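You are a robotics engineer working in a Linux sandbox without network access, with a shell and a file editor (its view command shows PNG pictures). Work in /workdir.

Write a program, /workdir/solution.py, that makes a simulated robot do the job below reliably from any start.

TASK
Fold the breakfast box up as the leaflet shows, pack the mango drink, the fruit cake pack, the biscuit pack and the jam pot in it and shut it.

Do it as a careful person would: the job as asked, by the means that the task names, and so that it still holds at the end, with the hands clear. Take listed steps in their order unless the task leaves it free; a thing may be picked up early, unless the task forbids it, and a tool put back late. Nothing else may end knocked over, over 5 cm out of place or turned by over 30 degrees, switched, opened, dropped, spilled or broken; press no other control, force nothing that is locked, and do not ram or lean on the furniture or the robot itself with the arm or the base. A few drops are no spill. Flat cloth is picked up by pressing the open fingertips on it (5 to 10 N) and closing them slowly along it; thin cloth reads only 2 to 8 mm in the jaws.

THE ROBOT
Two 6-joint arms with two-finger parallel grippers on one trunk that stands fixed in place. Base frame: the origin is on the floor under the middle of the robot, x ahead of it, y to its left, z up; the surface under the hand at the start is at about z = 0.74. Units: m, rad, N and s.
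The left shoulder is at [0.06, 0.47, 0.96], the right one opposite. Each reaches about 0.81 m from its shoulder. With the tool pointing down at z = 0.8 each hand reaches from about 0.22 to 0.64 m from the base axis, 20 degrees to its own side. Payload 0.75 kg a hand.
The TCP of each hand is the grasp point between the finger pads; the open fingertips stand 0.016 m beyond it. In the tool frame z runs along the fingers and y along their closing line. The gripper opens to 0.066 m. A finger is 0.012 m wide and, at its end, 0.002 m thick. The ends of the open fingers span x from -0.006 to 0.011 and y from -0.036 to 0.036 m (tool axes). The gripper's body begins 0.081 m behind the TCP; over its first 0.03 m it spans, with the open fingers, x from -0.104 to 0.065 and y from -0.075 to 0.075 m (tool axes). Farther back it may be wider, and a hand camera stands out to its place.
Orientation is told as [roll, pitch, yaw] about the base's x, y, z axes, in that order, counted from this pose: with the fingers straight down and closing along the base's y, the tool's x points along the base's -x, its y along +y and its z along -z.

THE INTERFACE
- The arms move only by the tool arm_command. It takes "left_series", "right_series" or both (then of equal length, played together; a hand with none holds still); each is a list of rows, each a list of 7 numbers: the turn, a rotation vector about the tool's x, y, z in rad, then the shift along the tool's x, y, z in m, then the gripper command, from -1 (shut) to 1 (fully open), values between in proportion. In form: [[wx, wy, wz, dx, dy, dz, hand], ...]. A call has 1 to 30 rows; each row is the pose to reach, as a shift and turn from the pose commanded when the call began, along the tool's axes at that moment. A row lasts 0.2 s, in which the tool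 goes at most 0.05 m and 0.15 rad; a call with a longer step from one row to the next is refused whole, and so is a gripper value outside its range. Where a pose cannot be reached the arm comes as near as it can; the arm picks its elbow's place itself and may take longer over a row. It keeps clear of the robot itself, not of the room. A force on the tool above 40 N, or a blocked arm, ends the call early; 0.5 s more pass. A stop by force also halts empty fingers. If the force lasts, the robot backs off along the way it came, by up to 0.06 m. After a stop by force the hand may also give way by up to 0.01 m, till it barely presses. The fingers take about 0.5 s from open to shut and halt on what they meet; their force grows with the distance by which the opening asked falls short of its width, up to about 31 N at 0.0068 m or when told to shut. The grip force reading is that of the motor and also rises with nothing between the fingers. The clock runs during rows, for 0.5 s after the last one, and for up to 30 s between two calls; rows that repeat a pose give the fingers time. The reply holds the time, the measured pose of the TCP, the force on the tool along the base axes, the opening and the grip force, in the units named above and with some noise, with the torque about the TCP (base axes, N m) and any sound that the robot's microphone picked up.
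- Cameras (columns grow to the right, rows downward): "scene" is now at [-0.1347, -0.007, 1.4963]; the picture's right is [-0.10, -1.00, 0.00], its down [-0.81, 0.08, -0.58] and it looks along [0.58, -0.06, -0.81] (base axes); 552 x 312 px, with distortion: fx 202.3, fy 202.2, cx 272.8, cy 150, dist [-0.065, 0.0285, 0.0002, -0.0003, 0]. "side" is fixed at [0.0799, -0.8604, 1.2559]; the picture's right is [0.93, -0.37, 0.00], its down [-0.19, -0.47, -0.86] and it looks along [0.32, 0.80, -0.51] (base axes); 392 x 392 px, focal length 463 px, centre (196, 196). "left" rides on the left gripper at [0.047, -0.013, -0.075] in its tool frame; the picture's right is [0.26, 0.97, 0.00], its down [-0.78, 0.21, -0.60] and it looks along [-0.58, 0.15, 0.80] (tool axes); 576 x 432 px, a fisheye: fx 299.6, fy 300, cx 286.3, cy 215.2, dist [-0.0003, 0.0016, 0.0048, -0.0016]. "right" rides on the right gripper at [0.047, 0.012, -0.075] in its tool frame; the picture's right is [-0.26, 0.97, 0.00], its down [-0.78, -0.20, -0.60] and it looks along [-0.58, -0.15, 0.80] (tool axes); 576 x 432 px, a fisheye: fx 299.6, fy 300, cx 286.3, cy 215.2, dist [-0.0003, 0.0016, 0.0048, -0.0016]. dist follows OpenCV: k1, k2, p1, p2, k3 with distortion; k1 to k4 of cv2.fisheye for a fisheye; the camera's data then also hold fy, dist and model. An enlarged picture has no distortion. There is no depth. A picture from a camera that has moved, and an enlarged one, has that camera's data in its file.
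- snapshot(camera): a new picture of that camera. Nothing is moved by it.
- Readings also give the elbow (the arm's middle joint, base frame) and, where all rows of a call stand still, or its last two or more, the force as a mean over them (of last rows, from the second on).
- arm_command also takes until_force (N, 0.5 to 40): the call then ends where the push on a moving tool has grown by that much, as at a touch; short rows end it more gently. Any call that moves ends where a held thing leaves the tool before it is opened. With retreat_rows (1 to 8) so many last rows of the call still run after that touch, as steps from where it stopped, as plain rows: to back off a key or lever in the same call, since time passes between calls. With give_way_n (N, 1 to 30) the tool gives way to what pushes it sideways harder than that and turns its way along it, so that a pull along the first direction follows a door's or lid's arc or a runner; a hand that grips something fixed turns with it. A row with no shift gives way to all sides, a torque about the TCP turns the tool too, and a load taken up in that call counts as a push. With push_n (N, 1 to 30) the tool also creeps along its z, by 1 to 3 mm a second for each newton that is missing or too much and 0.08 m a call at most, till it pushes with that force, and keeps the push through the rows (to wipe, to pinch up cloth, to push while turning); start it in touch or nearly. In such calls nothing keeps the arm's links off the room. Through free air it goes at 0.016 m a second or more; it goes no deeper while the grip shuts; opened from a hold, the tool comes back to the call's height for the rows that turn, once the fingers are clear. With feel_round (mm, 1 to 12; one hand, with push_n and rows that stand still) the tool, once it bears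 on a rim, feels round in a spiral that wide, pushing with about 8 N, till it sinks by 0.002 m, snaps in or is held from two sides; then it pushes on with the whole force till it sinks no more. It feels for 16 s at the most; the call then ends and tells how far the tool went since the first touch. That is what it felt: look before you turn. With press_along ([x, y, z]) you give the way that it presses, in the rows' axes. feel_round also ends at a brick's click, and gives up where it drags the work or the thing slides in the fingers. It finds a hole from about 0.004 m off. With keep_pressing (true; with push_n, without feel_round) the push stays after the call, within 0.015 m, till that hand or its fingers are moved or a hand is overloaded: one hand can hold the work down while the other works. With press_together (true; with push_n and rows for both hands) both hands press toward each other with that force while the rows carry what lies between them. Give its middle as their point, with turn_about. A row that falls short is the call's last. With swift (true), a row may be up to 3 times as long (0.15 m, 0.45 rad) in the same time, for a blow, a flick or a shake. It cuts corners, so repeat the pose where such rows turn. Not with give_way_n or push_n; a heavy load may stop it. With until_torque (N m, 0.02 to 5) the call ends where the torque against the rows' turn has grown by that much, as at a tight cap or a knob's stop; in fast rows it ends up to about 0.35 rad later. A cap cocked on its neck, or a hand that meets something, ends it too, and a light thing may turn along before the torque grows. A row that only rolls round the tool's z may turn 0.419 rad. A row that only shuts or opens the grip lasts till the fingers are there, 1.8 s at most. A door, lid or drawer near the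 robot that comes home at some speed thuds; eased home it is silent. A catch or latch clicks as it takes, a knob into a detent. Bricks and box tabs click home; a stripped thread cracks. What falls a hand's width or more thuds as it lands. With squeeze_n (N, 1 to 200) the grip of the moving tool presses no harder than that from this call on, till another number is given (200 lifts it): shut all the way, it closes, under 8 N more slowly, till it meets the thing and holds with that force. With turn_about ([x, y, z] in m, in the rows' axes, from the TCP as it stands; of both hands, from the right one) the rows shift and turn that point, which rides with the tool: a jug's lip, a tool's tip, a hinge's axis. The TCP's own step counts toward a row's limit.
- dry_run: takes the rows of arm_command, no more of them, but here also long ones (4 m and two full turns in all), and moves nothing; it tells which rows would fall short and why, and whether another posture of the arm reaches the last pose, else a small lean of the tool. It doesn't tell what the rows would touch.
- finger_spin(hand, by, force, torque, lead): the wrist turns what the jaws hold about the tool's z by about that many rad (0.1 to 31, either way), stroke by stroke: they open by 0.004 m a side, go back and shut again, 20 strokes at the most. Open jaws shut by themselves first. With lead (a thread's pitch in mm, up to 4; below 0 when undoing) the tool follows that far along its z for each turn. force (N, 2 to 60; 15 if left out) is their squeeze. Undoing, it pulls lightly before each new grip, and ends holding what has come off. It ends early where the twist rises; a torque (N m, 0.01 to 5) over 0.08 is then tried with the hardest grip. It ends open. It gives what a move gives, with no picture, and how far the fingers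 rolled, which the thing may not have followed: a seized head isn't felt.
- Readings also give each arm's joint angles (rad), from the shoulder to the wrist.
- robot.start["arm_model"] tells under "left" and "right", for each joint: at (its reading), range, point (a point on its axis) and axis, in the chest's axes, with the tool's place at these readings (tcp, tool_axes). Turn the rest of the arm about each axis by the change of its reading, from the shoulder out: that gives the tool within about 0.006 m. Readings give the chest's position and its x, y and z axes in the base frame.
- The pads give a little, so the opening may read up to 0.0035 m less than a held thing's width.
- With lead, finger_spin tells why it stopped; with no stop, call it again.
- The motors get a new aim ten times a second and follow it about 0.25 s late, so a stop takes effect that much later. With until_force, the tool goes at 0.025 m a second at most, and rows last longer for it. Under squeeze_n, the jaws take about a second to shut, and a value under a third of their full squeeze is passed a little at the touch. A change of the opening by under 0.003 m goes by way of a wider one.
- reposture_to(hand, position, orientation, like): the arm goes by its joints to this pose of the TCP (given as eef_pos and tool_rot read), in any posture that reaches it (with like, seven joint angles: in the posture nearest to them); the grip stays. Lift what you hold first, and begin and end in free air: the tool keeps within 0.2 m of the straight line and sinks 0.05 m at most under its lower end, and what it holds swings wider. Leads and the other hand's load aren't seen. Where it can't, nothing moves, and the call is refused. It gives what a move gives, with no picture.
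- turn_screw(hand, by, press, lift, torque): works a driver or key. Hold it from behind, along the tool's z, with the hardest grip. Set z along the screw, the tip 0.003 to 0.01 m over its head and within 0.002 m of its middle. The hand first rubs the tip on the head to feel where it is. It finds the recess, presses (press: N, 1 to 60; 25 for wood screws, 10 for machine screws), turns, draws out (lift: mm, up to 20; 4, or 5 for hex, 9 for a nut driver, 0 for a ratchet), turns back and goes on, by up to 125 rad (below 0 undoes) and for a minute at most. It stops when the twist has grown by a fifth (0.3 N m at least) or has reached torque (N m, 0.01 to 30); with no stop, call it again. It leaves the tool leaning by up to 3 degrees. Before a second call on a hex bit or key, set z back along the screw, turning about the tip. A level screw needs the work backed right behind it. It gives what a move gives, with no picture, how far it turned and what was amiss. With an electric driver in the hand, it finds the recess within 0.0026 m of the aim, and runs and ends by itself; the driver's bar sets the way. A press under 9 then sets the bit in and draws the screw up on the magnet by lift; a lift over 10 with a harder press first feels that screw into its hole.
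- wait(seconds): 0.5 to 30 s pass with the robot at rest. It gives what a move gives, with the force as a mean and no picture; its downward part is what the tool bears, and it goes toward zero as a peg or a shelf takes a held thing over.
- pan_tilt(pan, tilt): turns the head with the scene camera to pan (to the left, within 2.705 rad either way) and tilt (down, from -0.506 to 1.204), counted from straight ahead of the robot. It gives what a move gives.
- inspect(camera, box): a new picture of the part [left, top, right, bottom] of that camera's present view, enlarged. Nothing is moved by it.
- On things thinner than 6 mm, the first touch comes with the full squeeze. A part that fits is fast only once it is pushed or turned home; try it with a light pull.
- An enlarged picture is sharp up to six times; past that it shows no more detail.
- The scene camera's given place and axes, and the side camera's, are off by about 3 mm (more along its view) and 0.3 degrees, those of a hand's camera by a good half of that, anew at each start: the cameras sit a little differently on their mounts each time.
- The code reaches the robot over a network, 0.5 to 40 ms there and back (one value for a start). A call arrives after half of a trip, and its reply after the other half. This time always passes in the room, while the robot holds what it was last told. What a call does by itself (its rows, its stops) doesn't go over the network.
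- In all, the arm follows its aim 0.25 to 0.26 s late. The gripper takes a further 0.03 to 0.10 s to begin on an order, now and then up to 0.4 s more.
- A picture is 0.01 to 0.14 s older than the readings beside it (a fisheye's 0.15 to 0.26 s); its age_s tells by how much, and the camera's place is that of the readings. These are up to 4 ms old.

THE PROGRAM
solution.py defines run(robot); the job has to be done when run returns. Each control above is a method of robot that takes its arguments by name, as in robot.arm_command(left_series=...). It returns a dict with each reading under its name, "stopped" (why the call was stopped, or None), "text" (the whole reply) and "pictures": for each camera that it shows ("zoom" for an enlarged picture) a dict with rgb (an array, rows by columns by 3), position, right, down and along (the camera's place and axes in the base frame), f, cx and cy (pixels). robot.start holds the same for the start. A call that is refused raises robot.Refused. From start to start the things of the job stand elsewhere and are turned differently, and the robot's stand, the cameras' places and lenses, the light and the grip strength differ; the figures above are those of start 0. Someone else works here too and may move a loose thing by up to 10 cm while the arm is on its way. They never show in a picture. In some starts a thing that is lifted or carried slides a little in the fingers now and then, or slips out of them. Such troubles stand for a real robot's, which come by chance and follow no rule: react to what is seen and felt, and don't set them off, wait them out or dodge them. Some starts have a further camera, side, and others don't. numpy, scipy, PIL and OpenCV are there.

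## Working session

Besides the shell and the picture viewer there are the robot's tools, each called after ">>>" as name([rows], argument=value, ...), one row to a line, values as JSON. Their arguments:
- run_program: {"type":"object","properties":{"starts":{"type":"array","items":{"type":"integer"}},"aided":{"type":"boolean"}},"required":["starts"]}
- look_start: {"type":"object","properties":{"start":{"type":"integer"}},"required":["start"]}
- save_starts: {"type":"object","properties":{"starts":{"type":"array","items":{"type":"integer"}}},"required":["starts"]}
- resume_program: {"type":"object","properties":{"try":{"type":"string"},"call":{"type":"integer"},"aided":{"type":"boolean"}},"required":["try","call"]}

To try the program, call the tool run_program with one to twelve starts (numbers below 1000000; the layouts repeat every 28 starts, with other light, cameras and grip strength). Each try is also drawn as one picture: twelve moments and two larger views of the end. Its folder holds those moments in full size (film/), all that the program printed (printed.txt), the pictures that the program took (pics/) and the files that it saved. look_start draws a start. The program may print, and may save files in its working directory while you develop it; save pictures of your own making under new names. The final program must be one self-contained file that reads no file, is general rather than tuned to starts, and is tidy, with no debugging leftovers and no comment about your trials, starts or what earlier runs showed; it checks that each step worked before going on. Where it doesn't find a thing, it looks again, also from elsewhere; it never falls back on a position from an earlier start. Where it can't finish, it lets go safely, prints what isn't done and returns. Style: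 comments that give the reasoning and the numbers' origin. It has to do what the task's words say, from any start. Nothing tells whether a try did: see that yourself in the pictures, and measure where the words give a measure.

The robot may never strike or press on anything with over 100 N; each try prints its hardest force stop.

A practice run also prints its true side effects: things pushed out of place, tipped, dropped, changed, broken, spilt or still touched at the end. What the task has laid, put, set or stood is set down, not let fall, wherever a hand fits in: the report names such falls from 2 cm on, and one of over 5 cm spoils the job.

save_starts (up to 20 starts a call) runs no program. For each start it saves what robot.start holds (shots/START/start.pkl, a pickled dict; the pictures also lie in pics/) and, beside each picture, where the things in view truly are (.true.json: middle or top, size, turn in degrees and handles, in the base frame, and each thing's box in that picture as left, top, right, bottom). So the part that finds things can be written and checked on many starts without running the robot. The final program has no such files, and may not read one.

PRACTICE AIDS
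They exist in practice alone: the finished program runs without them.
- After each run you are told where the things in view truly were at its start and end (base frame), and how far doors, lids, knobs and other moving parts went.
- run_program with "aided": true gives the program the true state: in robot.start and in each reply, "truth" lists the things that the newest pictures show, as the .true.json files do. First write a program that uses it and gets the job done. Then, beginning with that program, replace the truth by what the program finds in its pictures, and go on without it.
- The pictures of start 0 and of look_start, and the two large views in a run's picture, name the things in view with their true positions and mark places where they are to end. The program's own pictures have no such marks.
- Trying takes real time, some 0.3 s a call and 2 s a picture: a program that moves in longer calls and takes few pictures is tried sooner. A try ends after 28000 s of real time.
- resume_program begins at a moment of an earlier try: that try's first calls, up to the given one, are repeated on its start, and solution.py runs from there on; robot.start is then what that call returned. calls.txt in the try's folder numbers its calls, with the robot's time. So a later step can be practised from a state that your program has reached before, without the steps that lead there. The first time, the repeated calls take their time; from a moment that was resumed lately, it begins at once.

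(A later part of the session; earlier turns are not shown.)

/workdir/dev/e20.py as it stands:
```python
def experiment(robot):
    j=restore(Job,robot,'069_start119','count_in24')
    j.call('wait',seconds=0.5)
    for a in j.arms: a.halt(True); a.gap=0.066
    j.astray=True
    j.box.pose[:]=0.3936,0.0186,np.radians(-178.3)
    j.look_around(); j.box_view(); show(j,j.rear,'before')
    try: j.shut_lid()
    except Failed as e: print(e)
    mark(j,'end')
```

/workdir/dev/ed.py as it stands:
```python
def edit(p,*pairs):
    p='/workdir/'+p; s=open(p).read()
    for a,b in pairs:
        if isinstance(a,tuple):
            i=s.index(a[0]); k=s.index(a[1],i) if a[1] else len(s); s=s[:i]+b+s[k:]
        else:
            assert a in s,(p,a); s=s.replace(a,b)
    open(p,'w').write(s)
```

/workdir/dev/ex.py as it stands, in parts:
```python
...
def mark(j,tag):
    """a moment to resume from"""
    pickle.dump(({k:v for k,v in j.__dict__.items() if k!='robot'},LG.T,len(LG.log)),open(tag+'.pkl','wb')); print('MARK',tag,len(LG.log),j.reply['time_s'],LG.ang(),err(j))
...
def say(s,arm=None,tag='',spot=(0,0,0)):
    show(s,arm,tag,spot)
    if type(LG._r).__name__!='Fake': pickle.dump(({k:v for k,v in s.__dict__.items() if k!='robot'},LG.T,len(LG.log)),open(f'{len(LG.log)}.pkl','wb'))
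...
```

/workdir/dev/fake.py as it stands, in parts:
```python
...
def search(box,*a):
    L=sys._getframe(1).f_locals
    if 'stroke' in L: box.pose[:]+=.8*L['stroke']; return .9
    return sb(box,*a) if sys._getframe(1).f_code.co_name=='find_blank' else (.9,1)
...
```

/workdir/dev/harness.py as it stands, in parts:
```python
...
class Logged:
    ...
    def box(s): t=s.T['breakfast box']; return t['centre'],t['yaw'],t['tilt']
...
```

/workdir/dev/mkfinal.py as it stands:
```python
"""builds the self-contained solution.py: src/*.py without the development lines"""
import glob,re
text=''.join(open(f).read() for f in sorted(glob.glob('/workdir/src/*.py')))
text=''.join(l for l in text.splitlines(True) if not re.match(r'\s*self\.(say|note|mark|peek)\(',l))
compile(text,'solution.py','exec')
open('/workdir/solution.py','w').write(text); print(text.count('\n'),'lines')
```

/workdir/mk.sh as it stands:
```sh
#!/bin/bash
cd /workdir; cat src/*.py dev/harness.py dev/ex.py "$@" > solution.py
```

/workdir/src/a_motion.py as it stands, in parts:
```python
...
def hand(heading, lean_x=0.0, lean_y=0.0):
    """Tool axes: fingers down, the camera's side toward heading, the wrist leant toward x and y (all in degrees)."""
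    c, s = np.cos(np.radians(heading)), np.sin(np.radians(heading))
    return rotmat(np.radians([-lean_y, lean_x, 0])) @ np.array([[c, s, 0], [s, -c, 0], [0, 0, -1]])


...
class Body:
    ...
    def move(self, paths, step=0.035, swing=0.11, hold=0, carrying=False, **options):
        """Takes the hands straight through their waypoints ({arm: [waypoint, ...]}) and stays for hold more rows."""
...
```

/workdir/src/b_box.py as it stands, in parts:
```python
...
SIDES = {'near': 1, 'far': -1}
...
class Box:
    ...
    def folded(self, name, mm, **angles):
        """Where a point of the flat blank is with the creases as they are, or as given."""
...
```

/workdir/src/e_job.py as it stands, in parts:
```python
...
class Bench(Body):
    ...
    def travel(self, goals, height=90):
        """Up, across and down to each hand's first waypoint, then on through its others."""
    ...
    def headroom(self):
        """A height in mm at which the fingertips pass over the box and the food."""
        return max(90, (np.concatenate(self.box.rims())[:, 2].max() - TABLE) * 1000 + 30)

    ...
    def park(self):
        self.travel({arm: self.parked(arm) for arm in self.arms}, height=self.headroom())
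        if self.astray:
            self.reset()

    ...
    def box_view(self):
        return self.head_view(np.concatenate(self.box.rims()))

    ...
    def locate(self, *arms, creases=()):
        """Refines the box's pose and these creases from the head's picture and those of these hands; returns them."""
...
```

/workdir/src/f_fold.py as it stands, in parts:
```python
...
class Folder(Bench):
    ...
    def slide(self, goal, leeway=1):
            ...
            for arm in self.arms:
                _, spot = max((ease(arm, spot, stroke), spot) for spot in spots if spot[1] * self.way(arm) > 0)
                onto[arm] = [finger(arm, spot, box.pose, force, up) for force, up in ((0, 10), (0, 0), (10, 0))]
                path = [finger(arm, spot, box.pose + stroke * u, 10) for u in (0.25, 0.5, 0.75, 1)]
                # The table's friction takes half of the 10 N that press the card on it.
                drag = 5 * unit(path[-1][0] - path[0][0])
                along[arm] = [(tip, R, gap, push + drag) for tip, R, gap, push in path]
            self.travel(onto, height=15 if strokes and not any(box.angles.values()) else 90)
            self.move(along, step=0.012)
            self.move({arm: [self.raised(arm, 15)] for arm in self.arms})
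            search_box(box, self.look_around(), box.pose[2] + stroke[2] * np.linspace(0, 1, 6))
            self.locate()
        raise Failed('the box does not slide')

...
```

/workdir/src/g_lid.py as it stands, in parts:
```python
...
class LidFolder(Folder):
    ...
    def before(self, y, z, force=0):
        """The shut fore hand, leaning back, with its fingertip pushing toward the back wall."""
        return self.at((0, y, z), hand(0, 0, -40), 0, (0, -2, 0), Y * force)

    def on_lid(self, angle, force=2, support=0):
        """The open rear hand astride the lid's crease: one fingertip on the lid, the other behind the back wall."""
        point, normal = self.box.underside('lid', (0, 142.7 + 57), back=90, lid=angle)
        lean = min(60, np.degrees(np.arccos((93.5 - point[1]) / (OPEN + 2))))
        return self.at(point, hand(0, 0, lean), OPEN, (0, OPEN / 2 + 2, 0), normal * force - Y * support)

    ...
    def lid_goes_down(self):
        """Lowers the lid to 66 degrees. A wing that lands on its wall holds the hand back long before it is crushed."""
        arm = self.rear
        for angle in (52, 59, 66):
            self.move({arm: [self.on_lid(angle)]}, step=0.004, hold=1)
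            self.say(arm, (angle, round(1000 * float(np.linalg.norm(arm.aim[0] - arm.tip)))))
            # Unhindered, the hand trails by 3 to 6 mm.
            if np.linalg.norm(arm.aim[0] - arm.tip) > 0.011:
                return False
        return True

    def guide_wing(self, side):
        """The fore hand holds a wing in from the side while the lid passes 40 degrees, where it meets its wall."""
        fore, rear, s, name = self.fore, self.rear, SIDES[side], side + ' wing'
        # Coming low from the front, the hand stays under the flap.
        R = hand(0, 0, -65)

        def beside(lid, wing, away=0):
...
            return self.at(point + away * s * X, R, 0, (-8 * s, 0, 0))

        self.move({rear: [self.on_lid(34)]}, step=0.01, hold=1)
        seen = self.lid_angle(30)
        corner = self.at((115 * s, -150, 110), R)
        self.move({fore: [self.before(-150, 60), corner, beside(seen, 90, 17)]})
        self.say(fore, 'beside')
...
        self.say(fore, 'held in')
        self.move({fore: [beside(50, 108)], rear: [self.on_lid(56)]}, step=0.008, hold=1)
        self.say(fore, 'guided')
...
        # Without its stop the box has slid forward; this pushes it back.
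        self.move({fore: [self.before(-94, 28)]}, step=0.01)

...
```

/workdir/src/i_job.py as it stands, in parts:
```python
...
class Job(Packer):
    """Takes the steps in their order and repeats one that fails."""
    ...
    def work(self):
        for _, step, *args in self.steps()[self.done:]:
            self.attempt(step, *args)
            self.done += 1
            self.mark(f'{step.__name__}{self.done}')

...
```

```bash
cd /workdir && python3 - <<'E'
import sys; sys.path.insert(0,'dev')
from ed import edit
edit('src/f_fold.py',('self.move(along, step=0.012)','self.move(along, step=0.008)'))
E
cat > dev/e23.py <<'E'
KNOCK=[{'far':74},{'near':74},{'far':74},{'far':70,'near':70},{'far':50},{'near':50},{'far':74,'near':74}]
class T(Job):
    def shut_lid(s):
        if not s.tries:
            s.park(); s.locate(creases=['back','lid'])
            for side,ang in s.knock.items():
                k=SIDES[side]; name=side+' wing'; R=hand(90*k,0,10)
                def at(a,away=0): return s.at(s.box.folded(name,(124*k,235,3),**{name:a})-(away+3)*k*X,R)
                s.travel({s.rear:[at(90,20)]},height=s.headroom()); s.move({s.rear:[at(ang)]},step=0.008,hold=3); s.say(s.rear,'knocked')
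                s.move({s.rear:[at(90,20)]})
        Job.shut_lid(s)
def experiment(robot):
    j=T(robot); j.knock=KNOCK[int(re.search(r'start(\d+)',os.getcwd()).group(1))%28%7]; j.work(); j.box_view(); mark(j,'shut')
E
./mk.sh dev/e23.py; for l in 0 1 2 3 4 5 6; do CL=0 python3 dev/fake.py $l | grep -v "roll_front\|plate"; done
```

```text
0 | sim time | 595.8 | lines | 421
1 | sim time | 599.1 | lines | 431
2 | sim time | 588.4 | lines | 419
    send:284<play:249<bring:1680 leaflet -1 rbracket
3 | sim time | 616.6 | lines | 437
4 | sim time | 588.9 | lines | 418
5 | sim time | 610.7 | lines | 433
    send:284<play:249<bring:1680 leaflet -19 rbracket
6 | sim time | 609.6 | lines | 426
```

>>> run_program(starts=[84,85,86,87,88,89,90], aided=true)

```text
start 84: the program ran to its end; ended at 726 s after 411 calls; force stops 0; side effects: none; picture: runs/076_start84/film.png
truly, at the start (base frame, m): breakfast box middle [0.427, 0.033, 0.741], turned 153.0 degrees; mango drink middle [0.417, 0.458, 0.756], turned -59.0 degrees; breakfast box inside top [0.426, 0.031, 0.743], turned 153.0 degrees; fruit cake pack middle [0.487, 0.315, 0.756], turned 129.0 degrees; biscuit pack middle [0.303, -0.462, 0.753], turned 128.0 degrees; jam pot middle [0.486, -0.341, 0.757], turned 38.0 degrees; breakfast box lid middle [0.324, -0.172, 0.741], turned to 0.0 degrees (shut 90.0, open 0.0); breakfast box left lid wing middle [0.423, -0.226, 0.741], turned to 0.0 degrees (shut 90.0, open 0.0); breakfast box back wall middle [0.374, -0.072, 0.741], turned to -0.0 degrees (shut 90.0, open 0.0); breakfast box left back ear middle [0.484, -0.127, 0.741], turned to 0.0 degrees (shut 90.0, open 0.0); breakfast box lid flap middle [0.276, -0.268, 0.741], turned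 to 0.0 degrees (shut 90.0, open 0.0); breakfast box right front ear middle [0.371, 0.192, 0.741], turned to -0.0 degrees (shut 90.0, open 0.0); breakfast box right lid wing middle [0.222, -0.125, 0.741], turned to 0.0 degrees (shut 90.0, open 0.0); breakfast box right back ear middle [0.266, -0.017, 0.741], turned to 0.0 degrees (shut 90.0, open 0.0); breakfast box right side middle [0.318, 0.087, 0.741], turned to 0.0 degrees (shut 90.0, open 0.0); breakfast box front wall middle [0.48, 0.137, 0.741], turned to -0.0 degrees (shut 90.0, open 0.0)
truly, at the end (base frame, m): breakfast box middle [0.402, 0.042, 0.741], turned -179.0 degrees; mango drink middle [0.441, 0.068, 0.759], turned 90.0 degrees; breakfast box inside top [0.402, 0.04, 0.743], turned -179.0 degrees; fruit cake pack middle [0.362, 0.066, 0.759], turned 91.0 degrees; biscuit pack middle [0.368, -0.009, 0.756], turned -180.0 degrees; jam pot middle [0.445, -0.016, 0.76], turned -6.0 degrees; breakfast box wall top middle [0.4, 0.13, 0.792], turned to 93.5 degrees (shut 90.0, open 0.0); breakfast box front wall middle [0.4, 0.133, 0.767], turned to 89.5 degrees (shut 90.0, open 0.0); breakfast box back wall middle [0.405, -0.051, 0.767], turned to 87.6 degrees (shut 90.0, open 0.0); breakfast box inner wall middle [0.4, 0.126, 0.767], turned to 85.7 degrees (shut 90.0, open 0.0); breakfast box lid flap middle [0.4, 0.122, 0.765], turned to 85.2 degrees (shut 90.0, open 0.0); breakfast box right front ear middle [0.333, 0.128, 0.767], turned to 89.6 degrees (shut 90.0, open 0.0); breakfast box left front ear middle [0.468, 0.132, 0.767], turned to 89.6 degrees (shut 90.0, open 0.0); breakfast box right back ear middle [0.336, -0.048, 0.767], turned to 89.4 degrees (shut 90.0, open 0.0); breakfast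 box left back ear middle [0.473, -0.045, 0.767], turned to 89.5 degrees (shut 90.0, open 0.0); breakfast box lid middle [0.402, 0.035, 0.789], turned to 94.5 degrees (shut 90.0, open 0.0)
truly, parts that move: breakfast box lid turns from 90 (shut) to 0 (open) degrees: 0 at the start, -2.7 to 94.5 on the way, 94.5 at the end; breakfast box left lid wing turns from 90 (shut) to 0 (open) degrees: 0 at the start, -0.2 to 152.7 on the way, 89.4 at the end; breakfast box back wall turns from 90 (shut) to 0 (open) degrees: -0 at the start, -2.2 to 90.9 on the way, 87.6 at the end; breakfast box left back ear turns from 90 (shut) to 0 (open) degrees: 0 at the start, -0.5 to 155.5 on the way, 89.5 at the end; breakfast box lid flap turns from 90 (shut) to 0 (open) degrees: 0 at the start, -29.6 to 108.5 on the way, 85.2 at the end; breakfast box right front ear turns from 90 (shut) to 0 (open) degrees: -0 at the start, -1.7 to 153.6 on the way, 89.6 at the end; breakfast box right lid wing turns from 90 (shut) to 0 (open) degrees: 0 at the start, 0 to 152.9 on the way, 88.6 at the end; breakfast box right back ear turns from 90 (shut) to 0 (open) degrees: 0 at the start, -1.7 to 158.1 on the way, 89.4 at the end

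start 85: the program ran to its end; ended at 726 s after 415 calls; force stops 0; side effects: none; picture: runs/076_start85/film.png
truly, at the start (base frame, m): breakfast box middle [0.453, 0.088, 0.741], turned 153.0 degrees; mango drink middle [0.408, 0.4, 0.756], turned 78.0 degrees; breakfast box inside top [0.452, 0.086, 0.743], turned 153.0 degrees; fruit cake pack middle [0.591, 0.446, 0.756], turned -105.0 degrees; biscuit pack middle [0.472, -0.266, 0.753], turned -144.0 degrees; jam pot middle [0.45, -0.42, 0.757], turned -70.0 degrees; breakfast box right front ear middle [0.399, 0.248, 0.741], turned to -0.0 degrees (shut 90.0, open 0.0); breakfast box right side middle [0.345, 0.144, 0.741], turned to 0.0 degrees (shut 90.0, open 0.0); breakfast box right lid wing middle [0.247, -0.067, 0.741], turned to 0.0 degrees (shut 90.0, open 0.0); breakfast box front wall middle [0.507, 0.192, 0.741], turned to -0.0 degrees (shut 90.0, open 0.0); breakfast box lid middle [0.348, -0.116, 0.741], turned to -0.0 degrees (shut 90.0, open 0.0); breakfast box wall top middle [0.52, 0.218, 0.741], turned to -0.0 degrees (shut 90.0, open 0.0); breakfast box right back ear middle [0.291, 0.04, 0.741], turned to 0.0 degrees (shut 90.0, open 0.0); breakfast box inner wall middle [0.534, 0.243, 0.741], turned to -0.0 degrees (shut 90.0, open 0.0); breakfast box back wall middle [0.399, -0.016, 0.741], turned to -0.0 degrees (shut 90.0, open 0.0); breakfast box lid flap middle [0.298, -0.211, 0.741], turned to 0.0 degrees (shut 90.0, open 0.0)
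truly, at the end (base frame, m): breakfast box middle [0.402, 0.041, 0.741], turned -177.0 degrees; mango drink middle [0.44, 0.064, 0.759], turned -85.0 degrees; breakfast box inside top [0.402, 0.039, 0.743], turned -177.0 degrees; fruit cake pack middle [0.359, 0.068, 0.759], turned -89.0 degrees; biscuit pack middle [0.364, -0.012, 0.756], turned 1.0 degrees; jam pot middle [0.447, -0.015, 0.76], turned 76.0 degrees; breakfast box wall top middle [0.398, 0.129, 0.792], turned to 93.2 degrees (shut 90.0, open 0.0); breakfast box front wall middle [0.398, 0.132, 0.767], turned to 89.5 degrees (shut 90.0, open 0.0); breakfast box back wall middle [0.407, -0.052, 0.767], turned to 87.6 degrees (shut 90.0, open 0.0); breakfast box inner wall middle [0.398, 0.125, 0.767], turned to 86.0 degrees (shut 90.0, open 0.0); breakfast box lid flap middle [0.398, 0.121, 0.765], turned to 85.2 degrees (shut 90.0, open 0.0); breakfast box right front ear middle [0.331, 0.126, 0.767], turned to 89.6 degrees (shut 90.0, open 0.0); breakfast box left front ear middle [0.465, 0.132, 0.767], turned to 89.6 degrees (shut 90.0, open 0.0); breakfast box right back ear middle [0.338, -0.051, 0.767], turned to 89.5 degrees (shut 90.0, open 0.0); breakfast box left back ear middle [0.474, -0.044, 0.767], turned to 89.5 degrees (shut 90.0, open 0.0); breakfast box lid middle [0.403, 0.034, 0.789], turned to 94.5 degrees (shut 90.0, open 0.0)
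truly, parts that move: breakfast box right front ear turns from 90 (shut) to 0 (open) degrees: -0 at the start, -1.1 to 152.4 on the way, 89.6 at the end; breakfast box right side turns from 90 (shut) to 0 (open) degrees: 0 at the start, 0 to 134.7 on the way, 89.6 at the end; breakfast box right lid wing turns from 90 (shut) to 0 (open) degrees: 0 at the start, -0.1 to 152.8 on the way, 88.2 at the end; breakfast box front wall turns from 90 (shut) to 0 (open) degrees: -0 at the start, -0.2 to 90.5 on the way, 89.5 at the end; breakfast box lid turns from 90 (shut) to 0 (open) degrees: -0 at the start, -2.8 to 94.5 on the way, 94.5 at the end; breakfast box wall top turns from 90 (shut) to 0 (open) degrees: -0 at the start, -0.2 to 97 on the way, 93.2 at the end; breakfast box right back ear turns from 90 (shut) to 0 (open) degrees: 0 at the start, -1 to 156.5 on the way, 89.5 at the end; breakfast box inner wall turns from 90 (shut) to 0 (open) degrees: -0 at the start, -1.6 to 111.3 on the way, 86 at the end

start 86: the program ran to its end; ended at 745 s after 421 calls; force stops 0; side effects: none; picture: runs/076_start86/film.png
truly, at the start (base frame, m): breakfast box middle [0.413, 0.02, 0.741], turned -1.0 degrees; mango drink middle [0.386, 0.488, 0.756], turned 24.0 degrees; breakfast box inside top [0.413, 0.021, 0.743], turned -1.0 degrees; fruit cake pack middle [0.501, 0.425, 0.756], turned 179.0 degrees; biscuit pack middle [0.344, -0.495, 0.753], turned -93.0 degrees; jam pot middle [0.547, -0.24, 0.757], turned 94.0 degrees; breakfast box left front ear middle [0.289, -0.096, 0.741], turned to -0.0 degrees (shut 90.0, open 0.0); breakfast box wall top middle [0.411, -0.127, 0.741], turned to -0.0 degrees (shut 90.0, open 0.0);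 breakfast box front wall middle [0.411, -0.098, 0.741], turned to -0.0 degrees (shut 90.0, open 0.0); breakfast box inner wall middle [0.41, -0.155, 0.741], turned to -0.0 degrees (shut 90.0, open 0.0); breakfast box left side middle [0.291, 0.022, 0.741], turned to -0.0 degrees (shut 90.0, open 0.0); breakfast box lid middle [0.416, 0.249, 0.741], turned to 0.0 degrees (shut 90.0, open 0.0); breakfast box back wall middle [0.415, 0.137, 0.741], turned to -0.0 degrees (shut 90.0, open 0.0); breakfast box left lid wing middle [0.305, 0.254, 0.741], turned to 0.0 degrees (shut 90.0, open 0.0); breakfast box left back ear middle [0.293, 0.138, 0.741], turned to 0.0 degrees (shut 90.0, open 0.0); breakfast box right front ear middle [0.533, -0.1, 0.741], turned to -0.0 degrees (shut 90.0, open 0.0)
truly, at the end (base frame, m): breakfast box middle [0.386, -0.038, 0.741], turned 0.0 degrees; mango drink middle [0.427, -0.003, 0.759], turned 90.0 degrees; breakfast box inside top [0.386, -0.036, 0.743], turned 0.0 degrees; fruit cake pack middle [0.346, -0.001, 0.759], turned -90.0 degrees; biscuit pack middle [0.347, -0.081, 0.756], turned 180.0 degrees; jam pot middle [0.424, -0.086, 0.76], turned 18.0 degrees; breakfast box wall top middle [0.387, -0.126, 0.792], turned to 93.4 degrees (shut 90.0, open 0.0); breakfast box back wall middle [0.386, 0.055, 0.767], turned to 87.6 degrees (shut 90.0, open 0.0); breakfast box front wall middle [0.387, -0.13, 0.767], turned to 89.5 degrees (shut 90.0, open 0.0); breakfast box inner wall middle [0.387, -0.123, 0.767], turned to 85.8 degrees (shut 90.0, open 0.0); breakfast box lid flap middle [0.387, -0.118, 0.767], turned to 86.0 degrees (shut 90.0, open 0.0); breakfast box right back ear middle [0.454, 0.051, 0.767], turned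 to 89.4 degrees (shut 90.0, open 0.0); breakfast box left back ear middle [0.318, 0.05, 0.767], turned to 89.4 degrees (shut 90.0, open 0.0); breakfast box right front ear middle [0.454, -0.126, 0.767], turned to 89.6 degrees (shut 90.0, open 0.0); breakfast box left front ear middle [0.319, -0.127, 0.767], turned to 89.6 degrees (shut 90.0, open 0.0); breakfast box lid middle [0.386, -0.031, 0.79], turned to 93.7 degrees (shut 90.0, open 0.0)
truly, parts that move: breakfast box left front ear turns from 90 (shut) to 0 (open) degrees: -0 at the start, -0.2 to 152 on the way, 89.6 at the end; breakfast box wall top turns from 90 (shut) to 0 (open) degrees: -0 at the start, -1.3 to 97.5 on the way, 93.4 at the end; breakfast box front wall turns from 90 (shut) to 0 (open) degrees: -0 at the start, -0.1 to 90.5 on the way, 89.5 at the end; breakfast box inner wall turns from 90 (shut) to 0 (open) degrees: -0 at the start, -1.2 to 109.9 on the way, 85.8 at the end; breakfast box left side turns from 90 (shut) to 0 (open) degrees: -0 at the start, -0 to 133.4 on the way, 89.7 at the end; breakfast box lid turns from 90 (shut) to 0 (open) degrees: 0 at the start, -2.7 to 93.7 on the way, 93.7 at the end; breakfast box back wall turns from 90 (shut) to 0 (open) degrees: -0 at the start, -2.2 to 91 on the way, 87.6 at the end; breakfast box left lid wing turns from 90 (shut) to 0 (open) degrees: 0 at the start, 0 to 152.4 on the way, 88.4 at the end

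start 87: the program ran to its end; ended at 753 s after 439 calls; force stops 0; side effects: none; picture: runs/076_start87/film.png
truly, at the start (base frame, m): breakfast box middle [0.427, -0.035, 0.741], turned 146.0 degrees; mango drink middle [0.316, 0.313, 0.756], turned 167.0 degrees; breakfast box inside top [0.426, -0.037, 0.743], turned 146.0 degrees; fruit cake pack middle [0.431, 0.338, 0.756], turned -141.0 degrees; biscuit pack middle [0.243, -0.439, 0.753], turned -114.0 degrees; jam pot middle [0.476, -0.41, 0.757], turned 16.0 degrees; breakfast box right front ear middle [0.391, 0.13, 0.741], turned to -0.0 degrees (shut 90.0, open 0.0); breakfast box right side middle [0.326, 0.033, 0.741], turned to 0.0 degrees (shut 90.0, open 0.0); breakfast box lid middle [0.299, -0.225, 0.741], turned to 0.0 degrees (shut 90.0, open 0.0); breakfast box back wall middle [0.362, -0.133, 0.741], turned to -0.0 degrees (shut 90.0, open 0.0); breakfast box left lid wing middle [0.39, -0.291, 0.741], turned to 0.0 degrees (shut 90.0, open 0.0); breakfast box left back ear middle [0.463, -0.2, 0.741], turned to 0.0 degrees (shut 90.0, open 0.0); breakfast box front wall middle [0.492, 0.062, 0.741], turned to -0.0 degrees (shut 90.0, open 0.0); breakfast box wall top middle [0.509, 0.086, 0.741], turned to -0.0 degrees (shut 90.0, open 0.0); breakfast box right lid wing middle [0.204, -0.166, 0.741], turned to 0.0 degrees (shut 90.0, open 0.0); breakfast box inner wall middle [0.524, 0.11, 0.741], turned to -0.0 degrees (shut 90.0, open 0.0)
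truly, at the end (base frame, m): breakfast box middle [0.394, 0.038, 0.741], turned -177.0 degrees; mango drink middle [0.432, 0.067, 0.759], turned -86.0 degrees; breakfast box inside top [0.394, 0.036, 0.743], turned -177.0 degrees; fruit cake pack middle [0.351, 0.06, 0.759], turned 94.0 degrees; biscuit pack middle [0.356, -0.013, 0.756], turned -179.0 degrees; jam pot middle [0.436, -0.014, 0.76], turned 14.0 degrees; breakfast box wall top middle [0.388, 0.126, 0.792], turned to 91.4 degrees (shut 90.0, open 0.0); breakfast box front wall middle [0.388, 0.129, 0.767], turned to 89.4 degrees (shut 90.0, open 0.0); breakfast box back wall middle [0.399, -0.055, 0.767], turned to 87.6 degrees (shut 90.0, open 0.0); breakfast box inner wall middle [0.388, 0.122, 0.767], turned to 87.8 degrees (shut 90.0, open 0.0); breakfast box lid flap middle [0.389, 0.118, 0.767], turned to 85.9 degrees (shut 90.0, open 0.0); breakfast box right front ear middle [0.321, 0.122, 0.767], turned to 89.6 degrees (shut 90.0, open 0.0); breakfast box left front ear middle [0.455, 0.13, 0.767], turned to 89.6 degrees (shut 90.0, open 0.0); breakfast box right back ear middle [0.331, -0.055, 0.767], turned to 89.5 degrees (shut 90.0, open 0.0); breakfast box left back ear middle [0.466, -0.047, 0.767], turned to 89.5 degrees (shut 90.0, open 0.0); breakfast box lid middle [0.394, 0.031, 0.79], turned to 93.9 degrees (shut 90.0, open 0.0)
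truly, parts that move: breakfast box right front ear turns from 90 (shut) to 0 (open) degrees: -0 at the start, -0.9 to 150.6 on the way, 89.6 at the end; breakfast box right side turns from 90 (shut) to 0 (open) degrees: 0 at the start, 0 to 134.5 on the way, 89.4 at the end; breakfast box lid turns from 90 (shut) to 0 (open) degrees: 0 at the start, -2.6 to 93.9 on the way, 93.9 at the end; breakfast box back wall turns from 90 (shut) to 0 (open) degrees: -0 at the start, -2.2 to 91 on the way, 87.6 at the end; breakfast box left lid wing turns from 90 (shut) to 0 (open) degrees: 0 at the start, 0 to 151.3 on the way, 89.1 at the end; breakfast box left back ear turns from 90 (shut) to 0 (open) degrees: 0 at the start, -0.5 to 152.8 on the way, 89.5 at the end; breakfast box front wall turns from 90 (shut) to 0 (open) degrees: -0 at the start, -0.1 to 90.5 on the way, 89.4 at the end; breakfast box wall top turns from 90 (shut) to 0 (open) degrees: -0 at the start, -0.1 to 97.4 on the way, 91.4 at the end

start 88: the program ran to its end; ended at 689 s after 393 calls; force stops 0; side effects: none; picture: runs/076_start88/film.png
truly, at the start (base frame, m): breakfast box middle [0.383, 0.002, 0.741], turned -178.0 degrees; mango drink middle [0.31, 0.485, 0.756], turned 27.0 degrees; breakfast box inside top [0.383, 0.0, 0.743], turned -178.0 degrees; fruit cake pack middle [0.453, 0.283, 0.756], turned 178.0 degrees; biscuit pack middle [0.321, -0.413, 0.753], turned 177.0 degrees; jam pot middle [0.415, -0.443, 0.757], turned 177.0 degrees; breakfast box back wall middle [0.387, -0.115, 0.741], turned to -0.0 degrees (shut 90.0, open 0.0); breakfast box right back ear middle [0.265, -0.119, 0.741], turned to 0.0 degrees (shut 90.0, open 0.0);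 breakfast box lid middle [0.391, -0.227, 0.741], turned to 0.0 degrees (shut 90.0, open 0.0); breakfast box right lid wing middle [0.279, -0.234, 0.741], turned to 0.0 degrees (shut 90.0, open 0.0); breakfast box right side middle [0.261, -0.002, 0.741], turned to 0.0 degrees (shut 90.0, open 0.0); breakfast box right front ear middle [0.257, 0.115, 0.741], turned to -0.0 degrees (shut 90.0, open 0.0); breakfast box left back ear middle [0.509, -0.111, 0.741], turned to 0.0 degrees (shut 90.0, open 0.0); breakfast box front wall middle [0.379, 0.119, 0.741], turned to -0.0 degrees (shut 90.0, open 0.0); breakfast box wall top middle [0.378, 0.148, 0.741], turned to -0.0 degrees (shut 90.0, open 0.0); breakfast box inner wall middle [0.377, 0.176, 0.741], turned to -0.0 degrees (shut 90.0, open 0.0)
truly, at the end (base frame, m): breakfast box middle [0.408, 0.028, 0.741], turned -177.0 degrees; mango drink middle [0.446, 0.053, 0.759], turned 93.0 degrees; breakfast box inside top [0.408, 0.026, 0.743], turned -177.0 degrees; fruit cake pack middle [0.366, 0.049, 0.759], turned 93.0 degrees; biscuit pack middle [0.374, -0.024, 0.756], turned -177.0 degrees; jam pot middle [0.452, -0.031, 0.76], turned -7.0 degrees; breakfast box wall top middle [0.403, 0.116, 0.792], turned to 93.7 degrees (shut 90.0, open 0.0); breakfast box front wall middle [0.403, 0.119, 0.767], turned to 89.5 degrees (shut 90.0, open 0.0); breakfast box back wall middle [0.413, -0.065, 0.767], turned to 87.6 degrees (shut 90.0, open 0.0); breakfast box inner wall middle [0.403, 0.112, 0.767], turned to 85.5 degrees (shut 90.0, open 0.0); breakfast box lid flap middle [0.403, 0.108, 0.765], turned to 85.2 degrees (shut 90.0, open 0.0); breakfast box left front ear middle [0.47, 0.12, 0.767], turned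 to 89.6 degrees (shut 90.0, open 0.0); breakfast box right front ear middle [0.336, 0.112, 0.767], turned to 89.6 degrees (shut 90.0, open 0.0); breakfast box right back ear middle [0.345, -0.064, 0.767], turned to 89.5 degrees (shut 90.0, open 0.0); breakfast box left back ear middle [0.481, -0.057, 0.767], turned to 89.5 degrees (shut 90.0, open 0.0); breakfast box lid middle [0.408, 0.021, 0.789], turned to 94.5 degrees (shut 90.0, open 0.0)
truly, parts that move: breakfast box back wall turns from 90 (shut) to 0 (open) degrees: -0 at the start, -2.2 to 90.8 on the way, 87.6 at the end; breakfast box right back ear turns from 90 (shut) to 0 (open) degrees: 0 at the start, -1.2 to 160.8 on the way, 89.5 at the end; breakfast box lid turns from 90 (shut) to 0 (open) degrees: 0 at the start, -2.7 to 94.5 on the way, 94.5 at the end; breakfast box right lid wing turns from 90 (shut) to 0 (open) degrees: 0 at the start, 0 to 153.9 on the way, 88.8 at the end; breakfast box right side turns from 90 (shut) to 0 (open) degrees: 0 at the start, 0 to 134.8 on the way, 89.7 at the end; breakfast box right front ear turns from 90 (shut) to 0 (open) degrees: -0 at the start, -1.2 to 151.6 on the way, 89.6 at the end; breakfast box left back ear turns from 90 (shut) to 0 (open) degrees: 0 at the start, -0.6 to 156 on the way, 89.5 at the end; breakfast box front wall turns from 90 (shut) to 0 (open) degrees: -0 at the start, -0.1 to 90.5 on the way, 89.5 at the end

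start 89: the program ran to its end; ended at 741 s after 419 calls; force stops 0; side effects: none; picture: runs/076_start89/film.png
truly, at the start (base frame, m): breakfast box middle [0.427, 0.185, 0.741], turned 177.0 degrees; mango drink middle [0.331, 0.451, 0.756], turned -160.0 degrees; breakfast box inside top [0.426, 0.183, 0.743], turned 177.0 degrees; fruit cake pack middle [0.493, 0.504, 0.756], turned 40.0 degrees; biscuit pack middle [0.44, -0.276, 0.753], turned 117.0 degrees; jam pot middle [0.572, -0.261, 0.757], turned -82.0 degrees; breakfast box right lid wing middle [0.303, -0.042, 0.741], turned to 0.0 degrees (shut 90.0, open 0.0); breakfast box right back ear middle [0.299, 0.074, 0.741], turned to 0.0 degrees (shut 90.0, open 0.0); breakfast box lid middle [0.415, -0.044, 0.741], turned to 0.0 degrees (shut 90.0, open 0.0); breakfast box back wall middle [0.421, 0.068, 0.741], turned to -0.0 degrees (shut 90.0, open 0.0); breakfast box lid flap middle [0.41, -0.152, 0.741], turned to 0.0 degrees (shut 90.0, open 0.0); breakfast box wall top middle [0.434, 0.331, 0.741], turned to -0.0 degrees (shut 90.0, open 0.0); breakfast box front wall middle [0.432, 0.302, 0.741], turned to -0.0 degrees (shut 90.0, open 0.0); breakfast box inner wall middle [0.435, 0.359, 0.741], turned to -0.0 degrees (shut 90.0, open 0.0); breakfast box right front ear middle [0.31, 0.308, 0.741], turned to -0.0 degrees (shut 90.0, open 0.0); breakfast box right side middle [0.305, 0.191, 0.741], turned to 0.0 degrees (shut 90.0, open 0.0)
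truly, at the end (base frame, m): breakfast box middle [0.406, 0.044, 0.741], turned 178.0 degrees; mango drink middle [0.445, 0.071, 0.759], turned -92.0 degrees; breakfast box inside top [0.406, 0.042, 0.743], turned 178.0 degrees; fruit cake pack middle [0.365, 0.077, 0.759], turned -92.0 degrees; biscuit pack middle [0.366, -0.004, 0.756], turned -3.0 degrees; jam pot middle [0.442, -0.01, 0.76], turned 81.0 degrees; breakfast box wall top middle [0.409, 0.132, 0.792], turned to 92.5 degrees (shut 90.0, open 0.0); breakfast box back wall middle [0.402, -0.049, 0.767], turned to 87.6 degrees (shut 90.0, open 0.0); breakfast box front wall middle [0.409, 0.136, 0.767], turned to 89.4 degrees (shut 90.0, open 0.0); breakfast box inner wall middle [0.409, 0.129, 0.767], turned to 86.7 degrees (shut 90.0, open 0.0); breakfast box lid flap middle [0.409, 0.124, 0.767], turned to 85.8 degrees (shut 90.0, open 0.0); breakfast box right back ear middle [0.334, -0.042, 0.767], turned to 89.4 degrees (shut 90.0, open 0.0); breakfast box left front ear middle [0.476, 0.13, 0.767], turned to 89.6 degrees (shut 90.0, open 0.0); breakfast box right front ear middle [0.342, 0.135, 0.767], turned to 89.6 degrees (shut 90.0, open 0.0); breakfast box left back ear middle [0.47, -0.047, 0.767], turned to 89.4 degrees (shut 90.0, open 0.0); breakfast box lid middle [0.405, 0.037, 0.79], turned to 93.9 degrees (shut 90.0, open 0.0)
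truly, parts that move: breakfast box right lid wing turns from 90 (shut) to 0 (open) degrees: 0 at the start, 0 to 153.3 on the way, 88.6 at the end; breakfast box right back ear turns from 90 (shut) to 0 (open) degrees: 0 at the start, -1.1 to 157.6 on the way, 89.4 at the end; breakfast box lid turns from 90 (shut) to 0 (open) degrees: 0 at the start, -2.7 to 93.9 on the way, 93.9 at the end; breakfast box back wall turns from 90 (shut) to 0 (open) degrees: -0 at the start, -2.2 to 91.1 on the way, 87.6 at the end; breakfast box lid flap turns from 90 (shut) to 0 (open) degrees: 0 at the start, -28.1 to 108.6 on the way, 85.8 at the end; breakfast box wall top turns from 90 (shut) to 0 (open) degrees: -0 at the start, -0.2 to 96.9 on the way, 92.5 at the end; breakfast box front wall turns from 90 (shut) to 0 (open) degrees: -0 at the start, -0.1 to 90.5 on the way, 89.4 at the end; breakfast box inner wall turns from 90 (shut) to 0 (open) degrees: -0 at the start, -0.2 to 109.3 on the way, 86.7 at the end

start 90: the program ran to its end; ended at 720 s after 404 calls; force stops 0; side effects: none; picture: runs/076_start90/film.png
truly, at the start (base frame, m): breakfast box middle [0.406, -0.122, 0.741], turned -11.0 degrees; mango drink middle [0.368, 0.458, 0.756], turned 133.0 degrees; breakfast box inside top [0.406, -0.121, 0.743], turned -11.0 degrees; fruit cake pack middle [0.505, 0.325, 0.756], turned -128.0 degrees; biscuit pack middle [0.3, -0.43, 0.753], turned -105.0 degrees; jam pot middle [0.389, -0.409, 0.757], turned -98.0 degrees; breakfast box left back ear middle [0.309, 0.016, 0.741], turned to 0.0 degrees (shut 90.0, open 0.0); breakfast box left lid wing middle [0.342, 0.128, 0.741], turned to 0.0 degrees (shut 90.0, open 0.0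); breakfast box back wall middle [0.429, -0.008, 0.741], turned to -0.0 degrees (shut 90.0, open 0.0); breakfast box lid middle [0.451, 0.102, 0.741], turned to 0.0 degrees (shut 90.0, open 0.0); breakfast box wall top middle [0.377, -0.266, 0.741], turned to -0.0 degrees (shut 90.0, open 0.0); breakfast box inner wall middle [0.371, -0.294, 0.741], turned to -0.0 degrees (shut 90.0, open 0.0); breakfast box front wall middle [0.383, -0.237, 0.741], turned to -0.0 degrees (shut 90.0, open 0.0); breakfast box right front ear middle [0.502, -0.262, 0.741], turned to -0.0 degrees (shut 90.0, open 0.0); breakfast box left side middle [0.286, -0.098, 0.741], turned to 0.0 degrees (shut 90.0, open 0.0); breakfast box lid flap middle [0.472, 0.208, 0.741], turned to 0.0 degrees (shut 90.0, open 0.0)
truly, at the end (base frame, m): breakfast box middle [0.402, -0.054, 0.741], turned 2.0 degrees; mango drink middle [0.442, -0.02, 0.759], turned -88.0 degrees; breakfast box inside top [0.402, -0.053, 0.743], turned 2.0 degrees; fruit cake pack middle [0.362, -0.02, 0.759], turned -88.0 degrees; biscuit pack middle [0.363, -0.099, 0.756], turned -179.0 degrees; jam pot middle [0.442, -0.103, 0.76], turned -45.0 degrees; breakfast box wall top middle [0.405, -0.143, 0.792], turned to 92.3 degrees (shut 90.0, open 0.0); breakfast box back wall middle [0.4, 0.038, 0.767], turned to 87.6 degrees (shut 90.0, open 0.0); breakfast box front wall middle [0.405, -0.146, 0.767], turned to 89.5 degrees (shut 90.0, open 0.0); breakfast box inner wall middle [0.405, -0.139, 0.767], turned to 86.9 degrees (shut 90.0, open 0.0); breakfast box lid flap middle [0.405, -0.134, 0.765], turned to 85.2 degrees (shut 90.0, open 0.0); breakfast box right front ear middle [0.473, -0.141, 0.767], turned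 to 89.6 degrees (shut 90.0, open 0.0); breakfast box left back ear middle [0.332, 0.032, 0.767], turned to 89.5 degrees (shut 90.0, open 0.0); breakfast box left front ear middle [0.338, -0.145, 0.767], turned to 89.6 degrees (shut 90.0, open 0.0); breakfast box right back ear middle [0.468, 0.036, 0.767], turned to 89.4 degrees (shut 90.0, open 0.0); breakfast box lid middle [0.402, -0.047, 0.789], turned to 94.5 degrees (shut 90.0, open 0.0)
truly, parts that move: breakfast box left back ear turns from 90 (shut) to 0 (open) degrees: 0 at the start, -3.2 to 159.8 on the way, 89.5 at the end; breakfast box left lid wing turns from 90 (shut) to 0 (open) degrees: 0 at the start, 0 to 153.4 on the way, 88.8 at the end; breakfast box back wall turns from 90 (shut) to 0 (open) degrees: -0 at the start, -2.1 to 91.1 on the way, 87.6 at the end; breakfast box lid turns from 90 (shut) to 0 (open) degrees: 0 at the start, -2.8 to 94.5 on the way, 94.5 at the end; breakfast box wall top turns from 90 (shut) to 0 (open) degrees: -0 at the start, -1.1 to 96.9 on the way, 92.3 at the end; breakfast box inner wall turns from 90 (shut) to 0 (open) degrees: -0 at the start, -0 to 111.7 on the way, 86.9 at the end; breakfast box front wall turns from 90 (shut) to 0 (open) degrees: -0 at the start, -0.2 to 90.5 on the way, 89.5 at the end; breakfast box right front ear turns from 90 (shut) to 0 (open) degrees: -0 at the start, -0.5 to 148.6 on the way, 89.6 at the end
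```

```bash
cd /workdir && for s in 84 85 86 87 88 89 90; do echo "== $s $(grep -h 'Trying\|Error' runs/076_start$s/dev.txt | tr '\n' ' ')"; sed -n '/MARK count_in/,/^flap in/p' runs/076_start$s/dev.txt | grep -v "doubt\|located\|MARK\|slope" | sed -E 's/^(\([0-9, ]+\)|[a-z ]+) [0-9]+ .* lid=([-0-9]+).*wingR=([0-9]+).*wingL=([0-9]+).*/\1 \2:\3,\4/; s/^(knocked) .*wingR=([0-9]+).*wingL=([0-9]+).*/\1 \2,\3/' | tr '\n' ';'; echo; done; cp -r src keep/src_076
```

```text
== 84 
knocked -1:89,71;upright 5:89,71;astride 34:89,71;(52, 7) 40:89,71;(59, 12) 40:89,71;beside 29:89,73;held in 28:89,102;guided 43:89,111;(52, 4) 46:89,111;(59, 6) 55:89,111;(66, 4) 55:89,111;flap in 72:89,89;
== 85 
knocked -1:69,89;upright 5:71,89;astride 33:71,89;(52, 6) 40:71,89;(59, 11) 40:71,89;beside 28:72,89;held in 28:72,100;guided 40:71,107;(52, 2) 40:71,89;(59, 8) 40:71,89;(66, 14) 40:71,89;beside 28:74,89;held in 28:103,89;guided 44:102,89;(52, 5) 45:89,89;(59, 6) 54:89,89;(66, 5) 55:89,89;flap in 72:89,89;
== 86 Trying again: the finger has caught on the table's edge. 
knocked -1:72,89;upright 5:72,89;astride 32:72,89;(52, 6) 40:72,89;(59, 11) 40:72,89;(66, 16) 41:72,89;beside 27:76,89;held in 28:105,89;guided 43:108,89;(52, 1) 44:108,89;(59, 3) 52:108,89;(66, 3) 61:108,89;flap in 71:89,89;
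== 87 Trying again: stopped in row 6 (left hand): the held thing left the tool. 
knocked -1:90,71;knocked -1:69,71;upright 6:72,71;astride 33:72,71;(52, 7) 40:72,71;(59, 12) 40:72,71;beside 28:72,71;held in 27:72,102;guided 40:72,108;(52, 3) 40:72,88;(59, 9) 40:72,88;(66, 15) 40:72,88;beside 29:73,88;held in 29:103,88;guided 43:101,88;(52, 4) 46:90,88;(59, 6) 56:90,88;(66, 5) 63:90,88;flap in 67:90,89;
== 88 
knocked -1:90,67;upright 5:90,71;astride 34:90,71;(52, 8) 40:90,71;(59, 13) 40:90,71;beside 28:90,72;held in 28:90,103;guided 44:90,109;(52, 3) 46:90,109;(59, 5) 55:90,109;(66, 5) 55:90,109;flap in 73:89,89;
== 89 
knocked -1:67,88;upright 6:72,88;astride 32:72,88;(52, 5) 40:72,88;(59, 9) 40:72,88;(66, 15) 40:72,88;beside 27:72,88;held in 27:72,104;guided 40:72,107;(52, 2) 40:72,88;(59, 6) 40:72,88;(66, 11) 40:72,88;beside 28:72,88;held in 28:101,88;guided 44:103,88;(52, 6) 44:89,88;(59, 7) 53:89,88;(66, 5) 55:89,88;flap in 70:89,88;
== 90 
knocked -1:70,89;knocked -1:70,70;upright 5:71,72;astride 33:71,72;(52, 7) 40:71,72;(59, 10) 40:70,72;(66, 16) 40:70,70;beside 27:72,72;held in 27:105,72;guided 40:109,72;(52, 3) 40:88,72;(59, 7) 40:88,72;(66, 13) 40:88,72;beside 31:88,72;held in 31:88,107;guided 45:88,105;(52, 3) 46:88,89;(59, 5) 55:88,89;(66, 5) 55:88,89;flap in 73:88,89;
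```

```bash
cd /workdir && python3 - <<'E'
import sys; sys.path.insert(0,'dev')
from ed import edit
edit('src/g_lid.py',
('''        self.move({fore: [beside(50, 108)], rear: [self.on_lid(56)]}''','''        # Without its stop the box slides forward, so the lid lags by 10 degrees; afterward the box is pushed back.
        self.move({fore: [beside(50, 108)], rear: [self.on_lid(60)]}'''),
('''        # Without its stop the box has slid forward; this pushes it back.
        self.move({fore: [self.before(-94, 28)]}, step=0.01)''','''        self.move({fore: [self.before(-94, 28, 4)]}, step=0.01)'''),
('# Unhindered, the hand trails by 3 to 6 mm.','# Unhindered, the hand trails by 3 to 9 mm.'))
E
grep -B4 -A22 "^Trying" runs/076_start87/dev.txt | sed -E 's/ front=.*err/ err/' | cut -c1-140; sed -n '/def lid_angle/,/def tuck_flap/p' src/g_lid.py; python3 dev/lint.py; python3 dev/mkfinal.py; wc -l solution.py; awk 'length>120' solution.py; grep -n "self\.\(say\|note\|mark\|peek\)\|open(\|pickle\|truth" solution.py
```

```text
   see mango 2.9 [322. 314. 348.]  err [6. 1.] 1 tilt 0
   see mango 2.4 [322. 314. 348.]  err [6. 1.] 1 tilt 0
gripped 36 39.8 l [ 289.9 -224.7    6.2] F [-1. -1.  7.] 45.7  err[8.1 1.9 0.1]
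   !! 37 row 6 (left hand): the held thing left the tool 
Trying again: stopped in row 6 (left hand): the held thing left the tool.
   see jam p 1.5 [ 484. -405.  188.]  err [8. 5.] -9 tilt 0
   see biscu 4.8 [ 252. -438.  244.]  err [9. 1.] -2 tilt 0
   see mango 4.7 [324. 318. 350.]  err [10.  1.] -1 tilt 0
   see fruit 2.3 [437. 337.  39.]  err [ 6. -1.] 0 tilt 0
   plan (16.8, 'left', (66.0, 180, 0, 0), (180, 0))
   see mango 2.8 [320. 318.  -9.]  err [6. 1.] 0 tilt 0
   see mango 2.5 [320. 317.  -9.]  err [6. 0.] 0 tilt 0
gripped 56 63.4 l [ 291.8 -224.9    6.1] F [0. 0. 4.] 45.7  err[9.7 2.9 0. ]
put 59 68.8 l [ 308.7 -387.3    6.7] F [-1. -1.  3.] 45.7  err[9.7 2.9 0. ]
   see mango 2.1 [397. 462. 180.]  err [7. 0.] 0 tilt 0
MARK set_aside5 62 72.5  err[9.7 2.9 0. ]
   plan (13.9, 'left', (66.0, 180, 0, 0), (180, 0))
   see fruit 2.5 [437. 338. 219.]  err [ 6. -0.] 0 tilt 0
   see fruit 2.2 [438. 339. 219.]  err [7. 1.] 0 tilt 0
gripped 68 82.3 l [ 210.8 -309.6    5. ] F [-3. -0.  6.] 49.3  err[9.7 2.9 0. ]
put 71 88.1 l [ 159.1 -379.9    5.5] F [-2. -2.  3.] 49.3  err[9.7 2.9 0. ]
   see fruit 1.7 [516. 372.   0.]  err [7. 0.] 0 tilt 0
MARK set_aside6 74 91.4  err[9.7 2.9 0. ]
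   missing [ 8. 72. 34.]
   located (135, 0.007, {})
   missing [ 7. 48. 25.]
   located (178, 0.008, {})
    def lid_angle(self, expected, flap=58):
        """How far the lid is over, as the head sees it while the back wall is held upright."""
        self.box.angles.update(back=90, lid=expected, flap=flap)
        self.confirm(self.locate(creases=['lid']), 'the lid has not come up', back=10, lid=0)
        self.note('slope', round(float(self.box.angles['lid']), 1))
        return self.box.angles['lid']

    def lid_goes_down(self):
        """Lowers the lid to 66 degrees. A wing that lands on its wall holds the hand back long before it is crushed."""
        arm = self.rear
        for angle in (52, 59, 66):
            self.move({arm: [self.on_lid(angle)]}, step=0.004, hold=1)
            self.say(arm, (angle, round(1000 * float(np.linalg.norm(arm.aim[0] - arm.tip)))))
            # Unhindered, the hand trails by 3 to 9 mm.
            if np.linalg.norm(arm.aim[0] - arm.tip) > 0.011:
                return False
        return True

    def guide_wing(self, side):
        """The fore hand holds a wing in from the side while the lid passes 40 degrees, where it meets its wall."""
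        fore, rear, s, name = self.fore, self.rear, SIDES[side], side + ' wing'
        # Coming low from the front, the hand stays under the flap.
        R = hand(0, 0, -65)

        def beside(lid, wing, away=0):
            point, _ = self.box.underside(name, (115 * s, 276), **{'back': 90, 'lid': lid, name: wing})
            return self.at(point + away * s * X, R, 0, (-8 * s, 0, 0))

        self.move({rear: [self.on_lid(34)]}, step=0.01, hold=1)
        seen = self.lid_angle(30)
        corner = self.at((115 * s, -150, 110), R)
        self.move({fore: [self.before(-150, 60), corner, beside(seen, 90, 17)]})
        self.say(fore, 'beside')
        self.move({fore: [beside(seen, 108)]}, step=0.008, hold=1)
        self.say(fore, 'held in')
        # Without its stop the box slides forward, so the lid lags by 10 degrees; afterward the box is pushed back.
        self.move({fore: [beside(50, 108)], rear: [self.on_lid(60)]}, step=0.008, hold=1)
        self.say(fore, 'guided')
        self.move({fore: [beside(50, 90, 17), corner, self.before(-125, 28)]})
        self.move({fore: [self.before(-94, 28, 4)]}, step=0.01)

    def tuck_wings(self):
        """The wings have less than a millimetre to spare, so one that does not go in by itself is guided."""
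        for side in ('far', 'near', None):
            if self.lid_goes_down():
                return
            if side:
                self.guide_wing(side)
        raise Failed('a wing sits on a side wall')

    def tuck_flap(self):
unused def restore
unused local note s
unused local calibrate values
unused def __getattr__
unused attr peek
unused attr keys
undefined set()
1811 lines
1811 solution.py
```

```bash
cd /workdir && python3 dev/lint.py; ./mk.sh dev/e20.py
```

```text
unused local calibrate values
undefined set()
```

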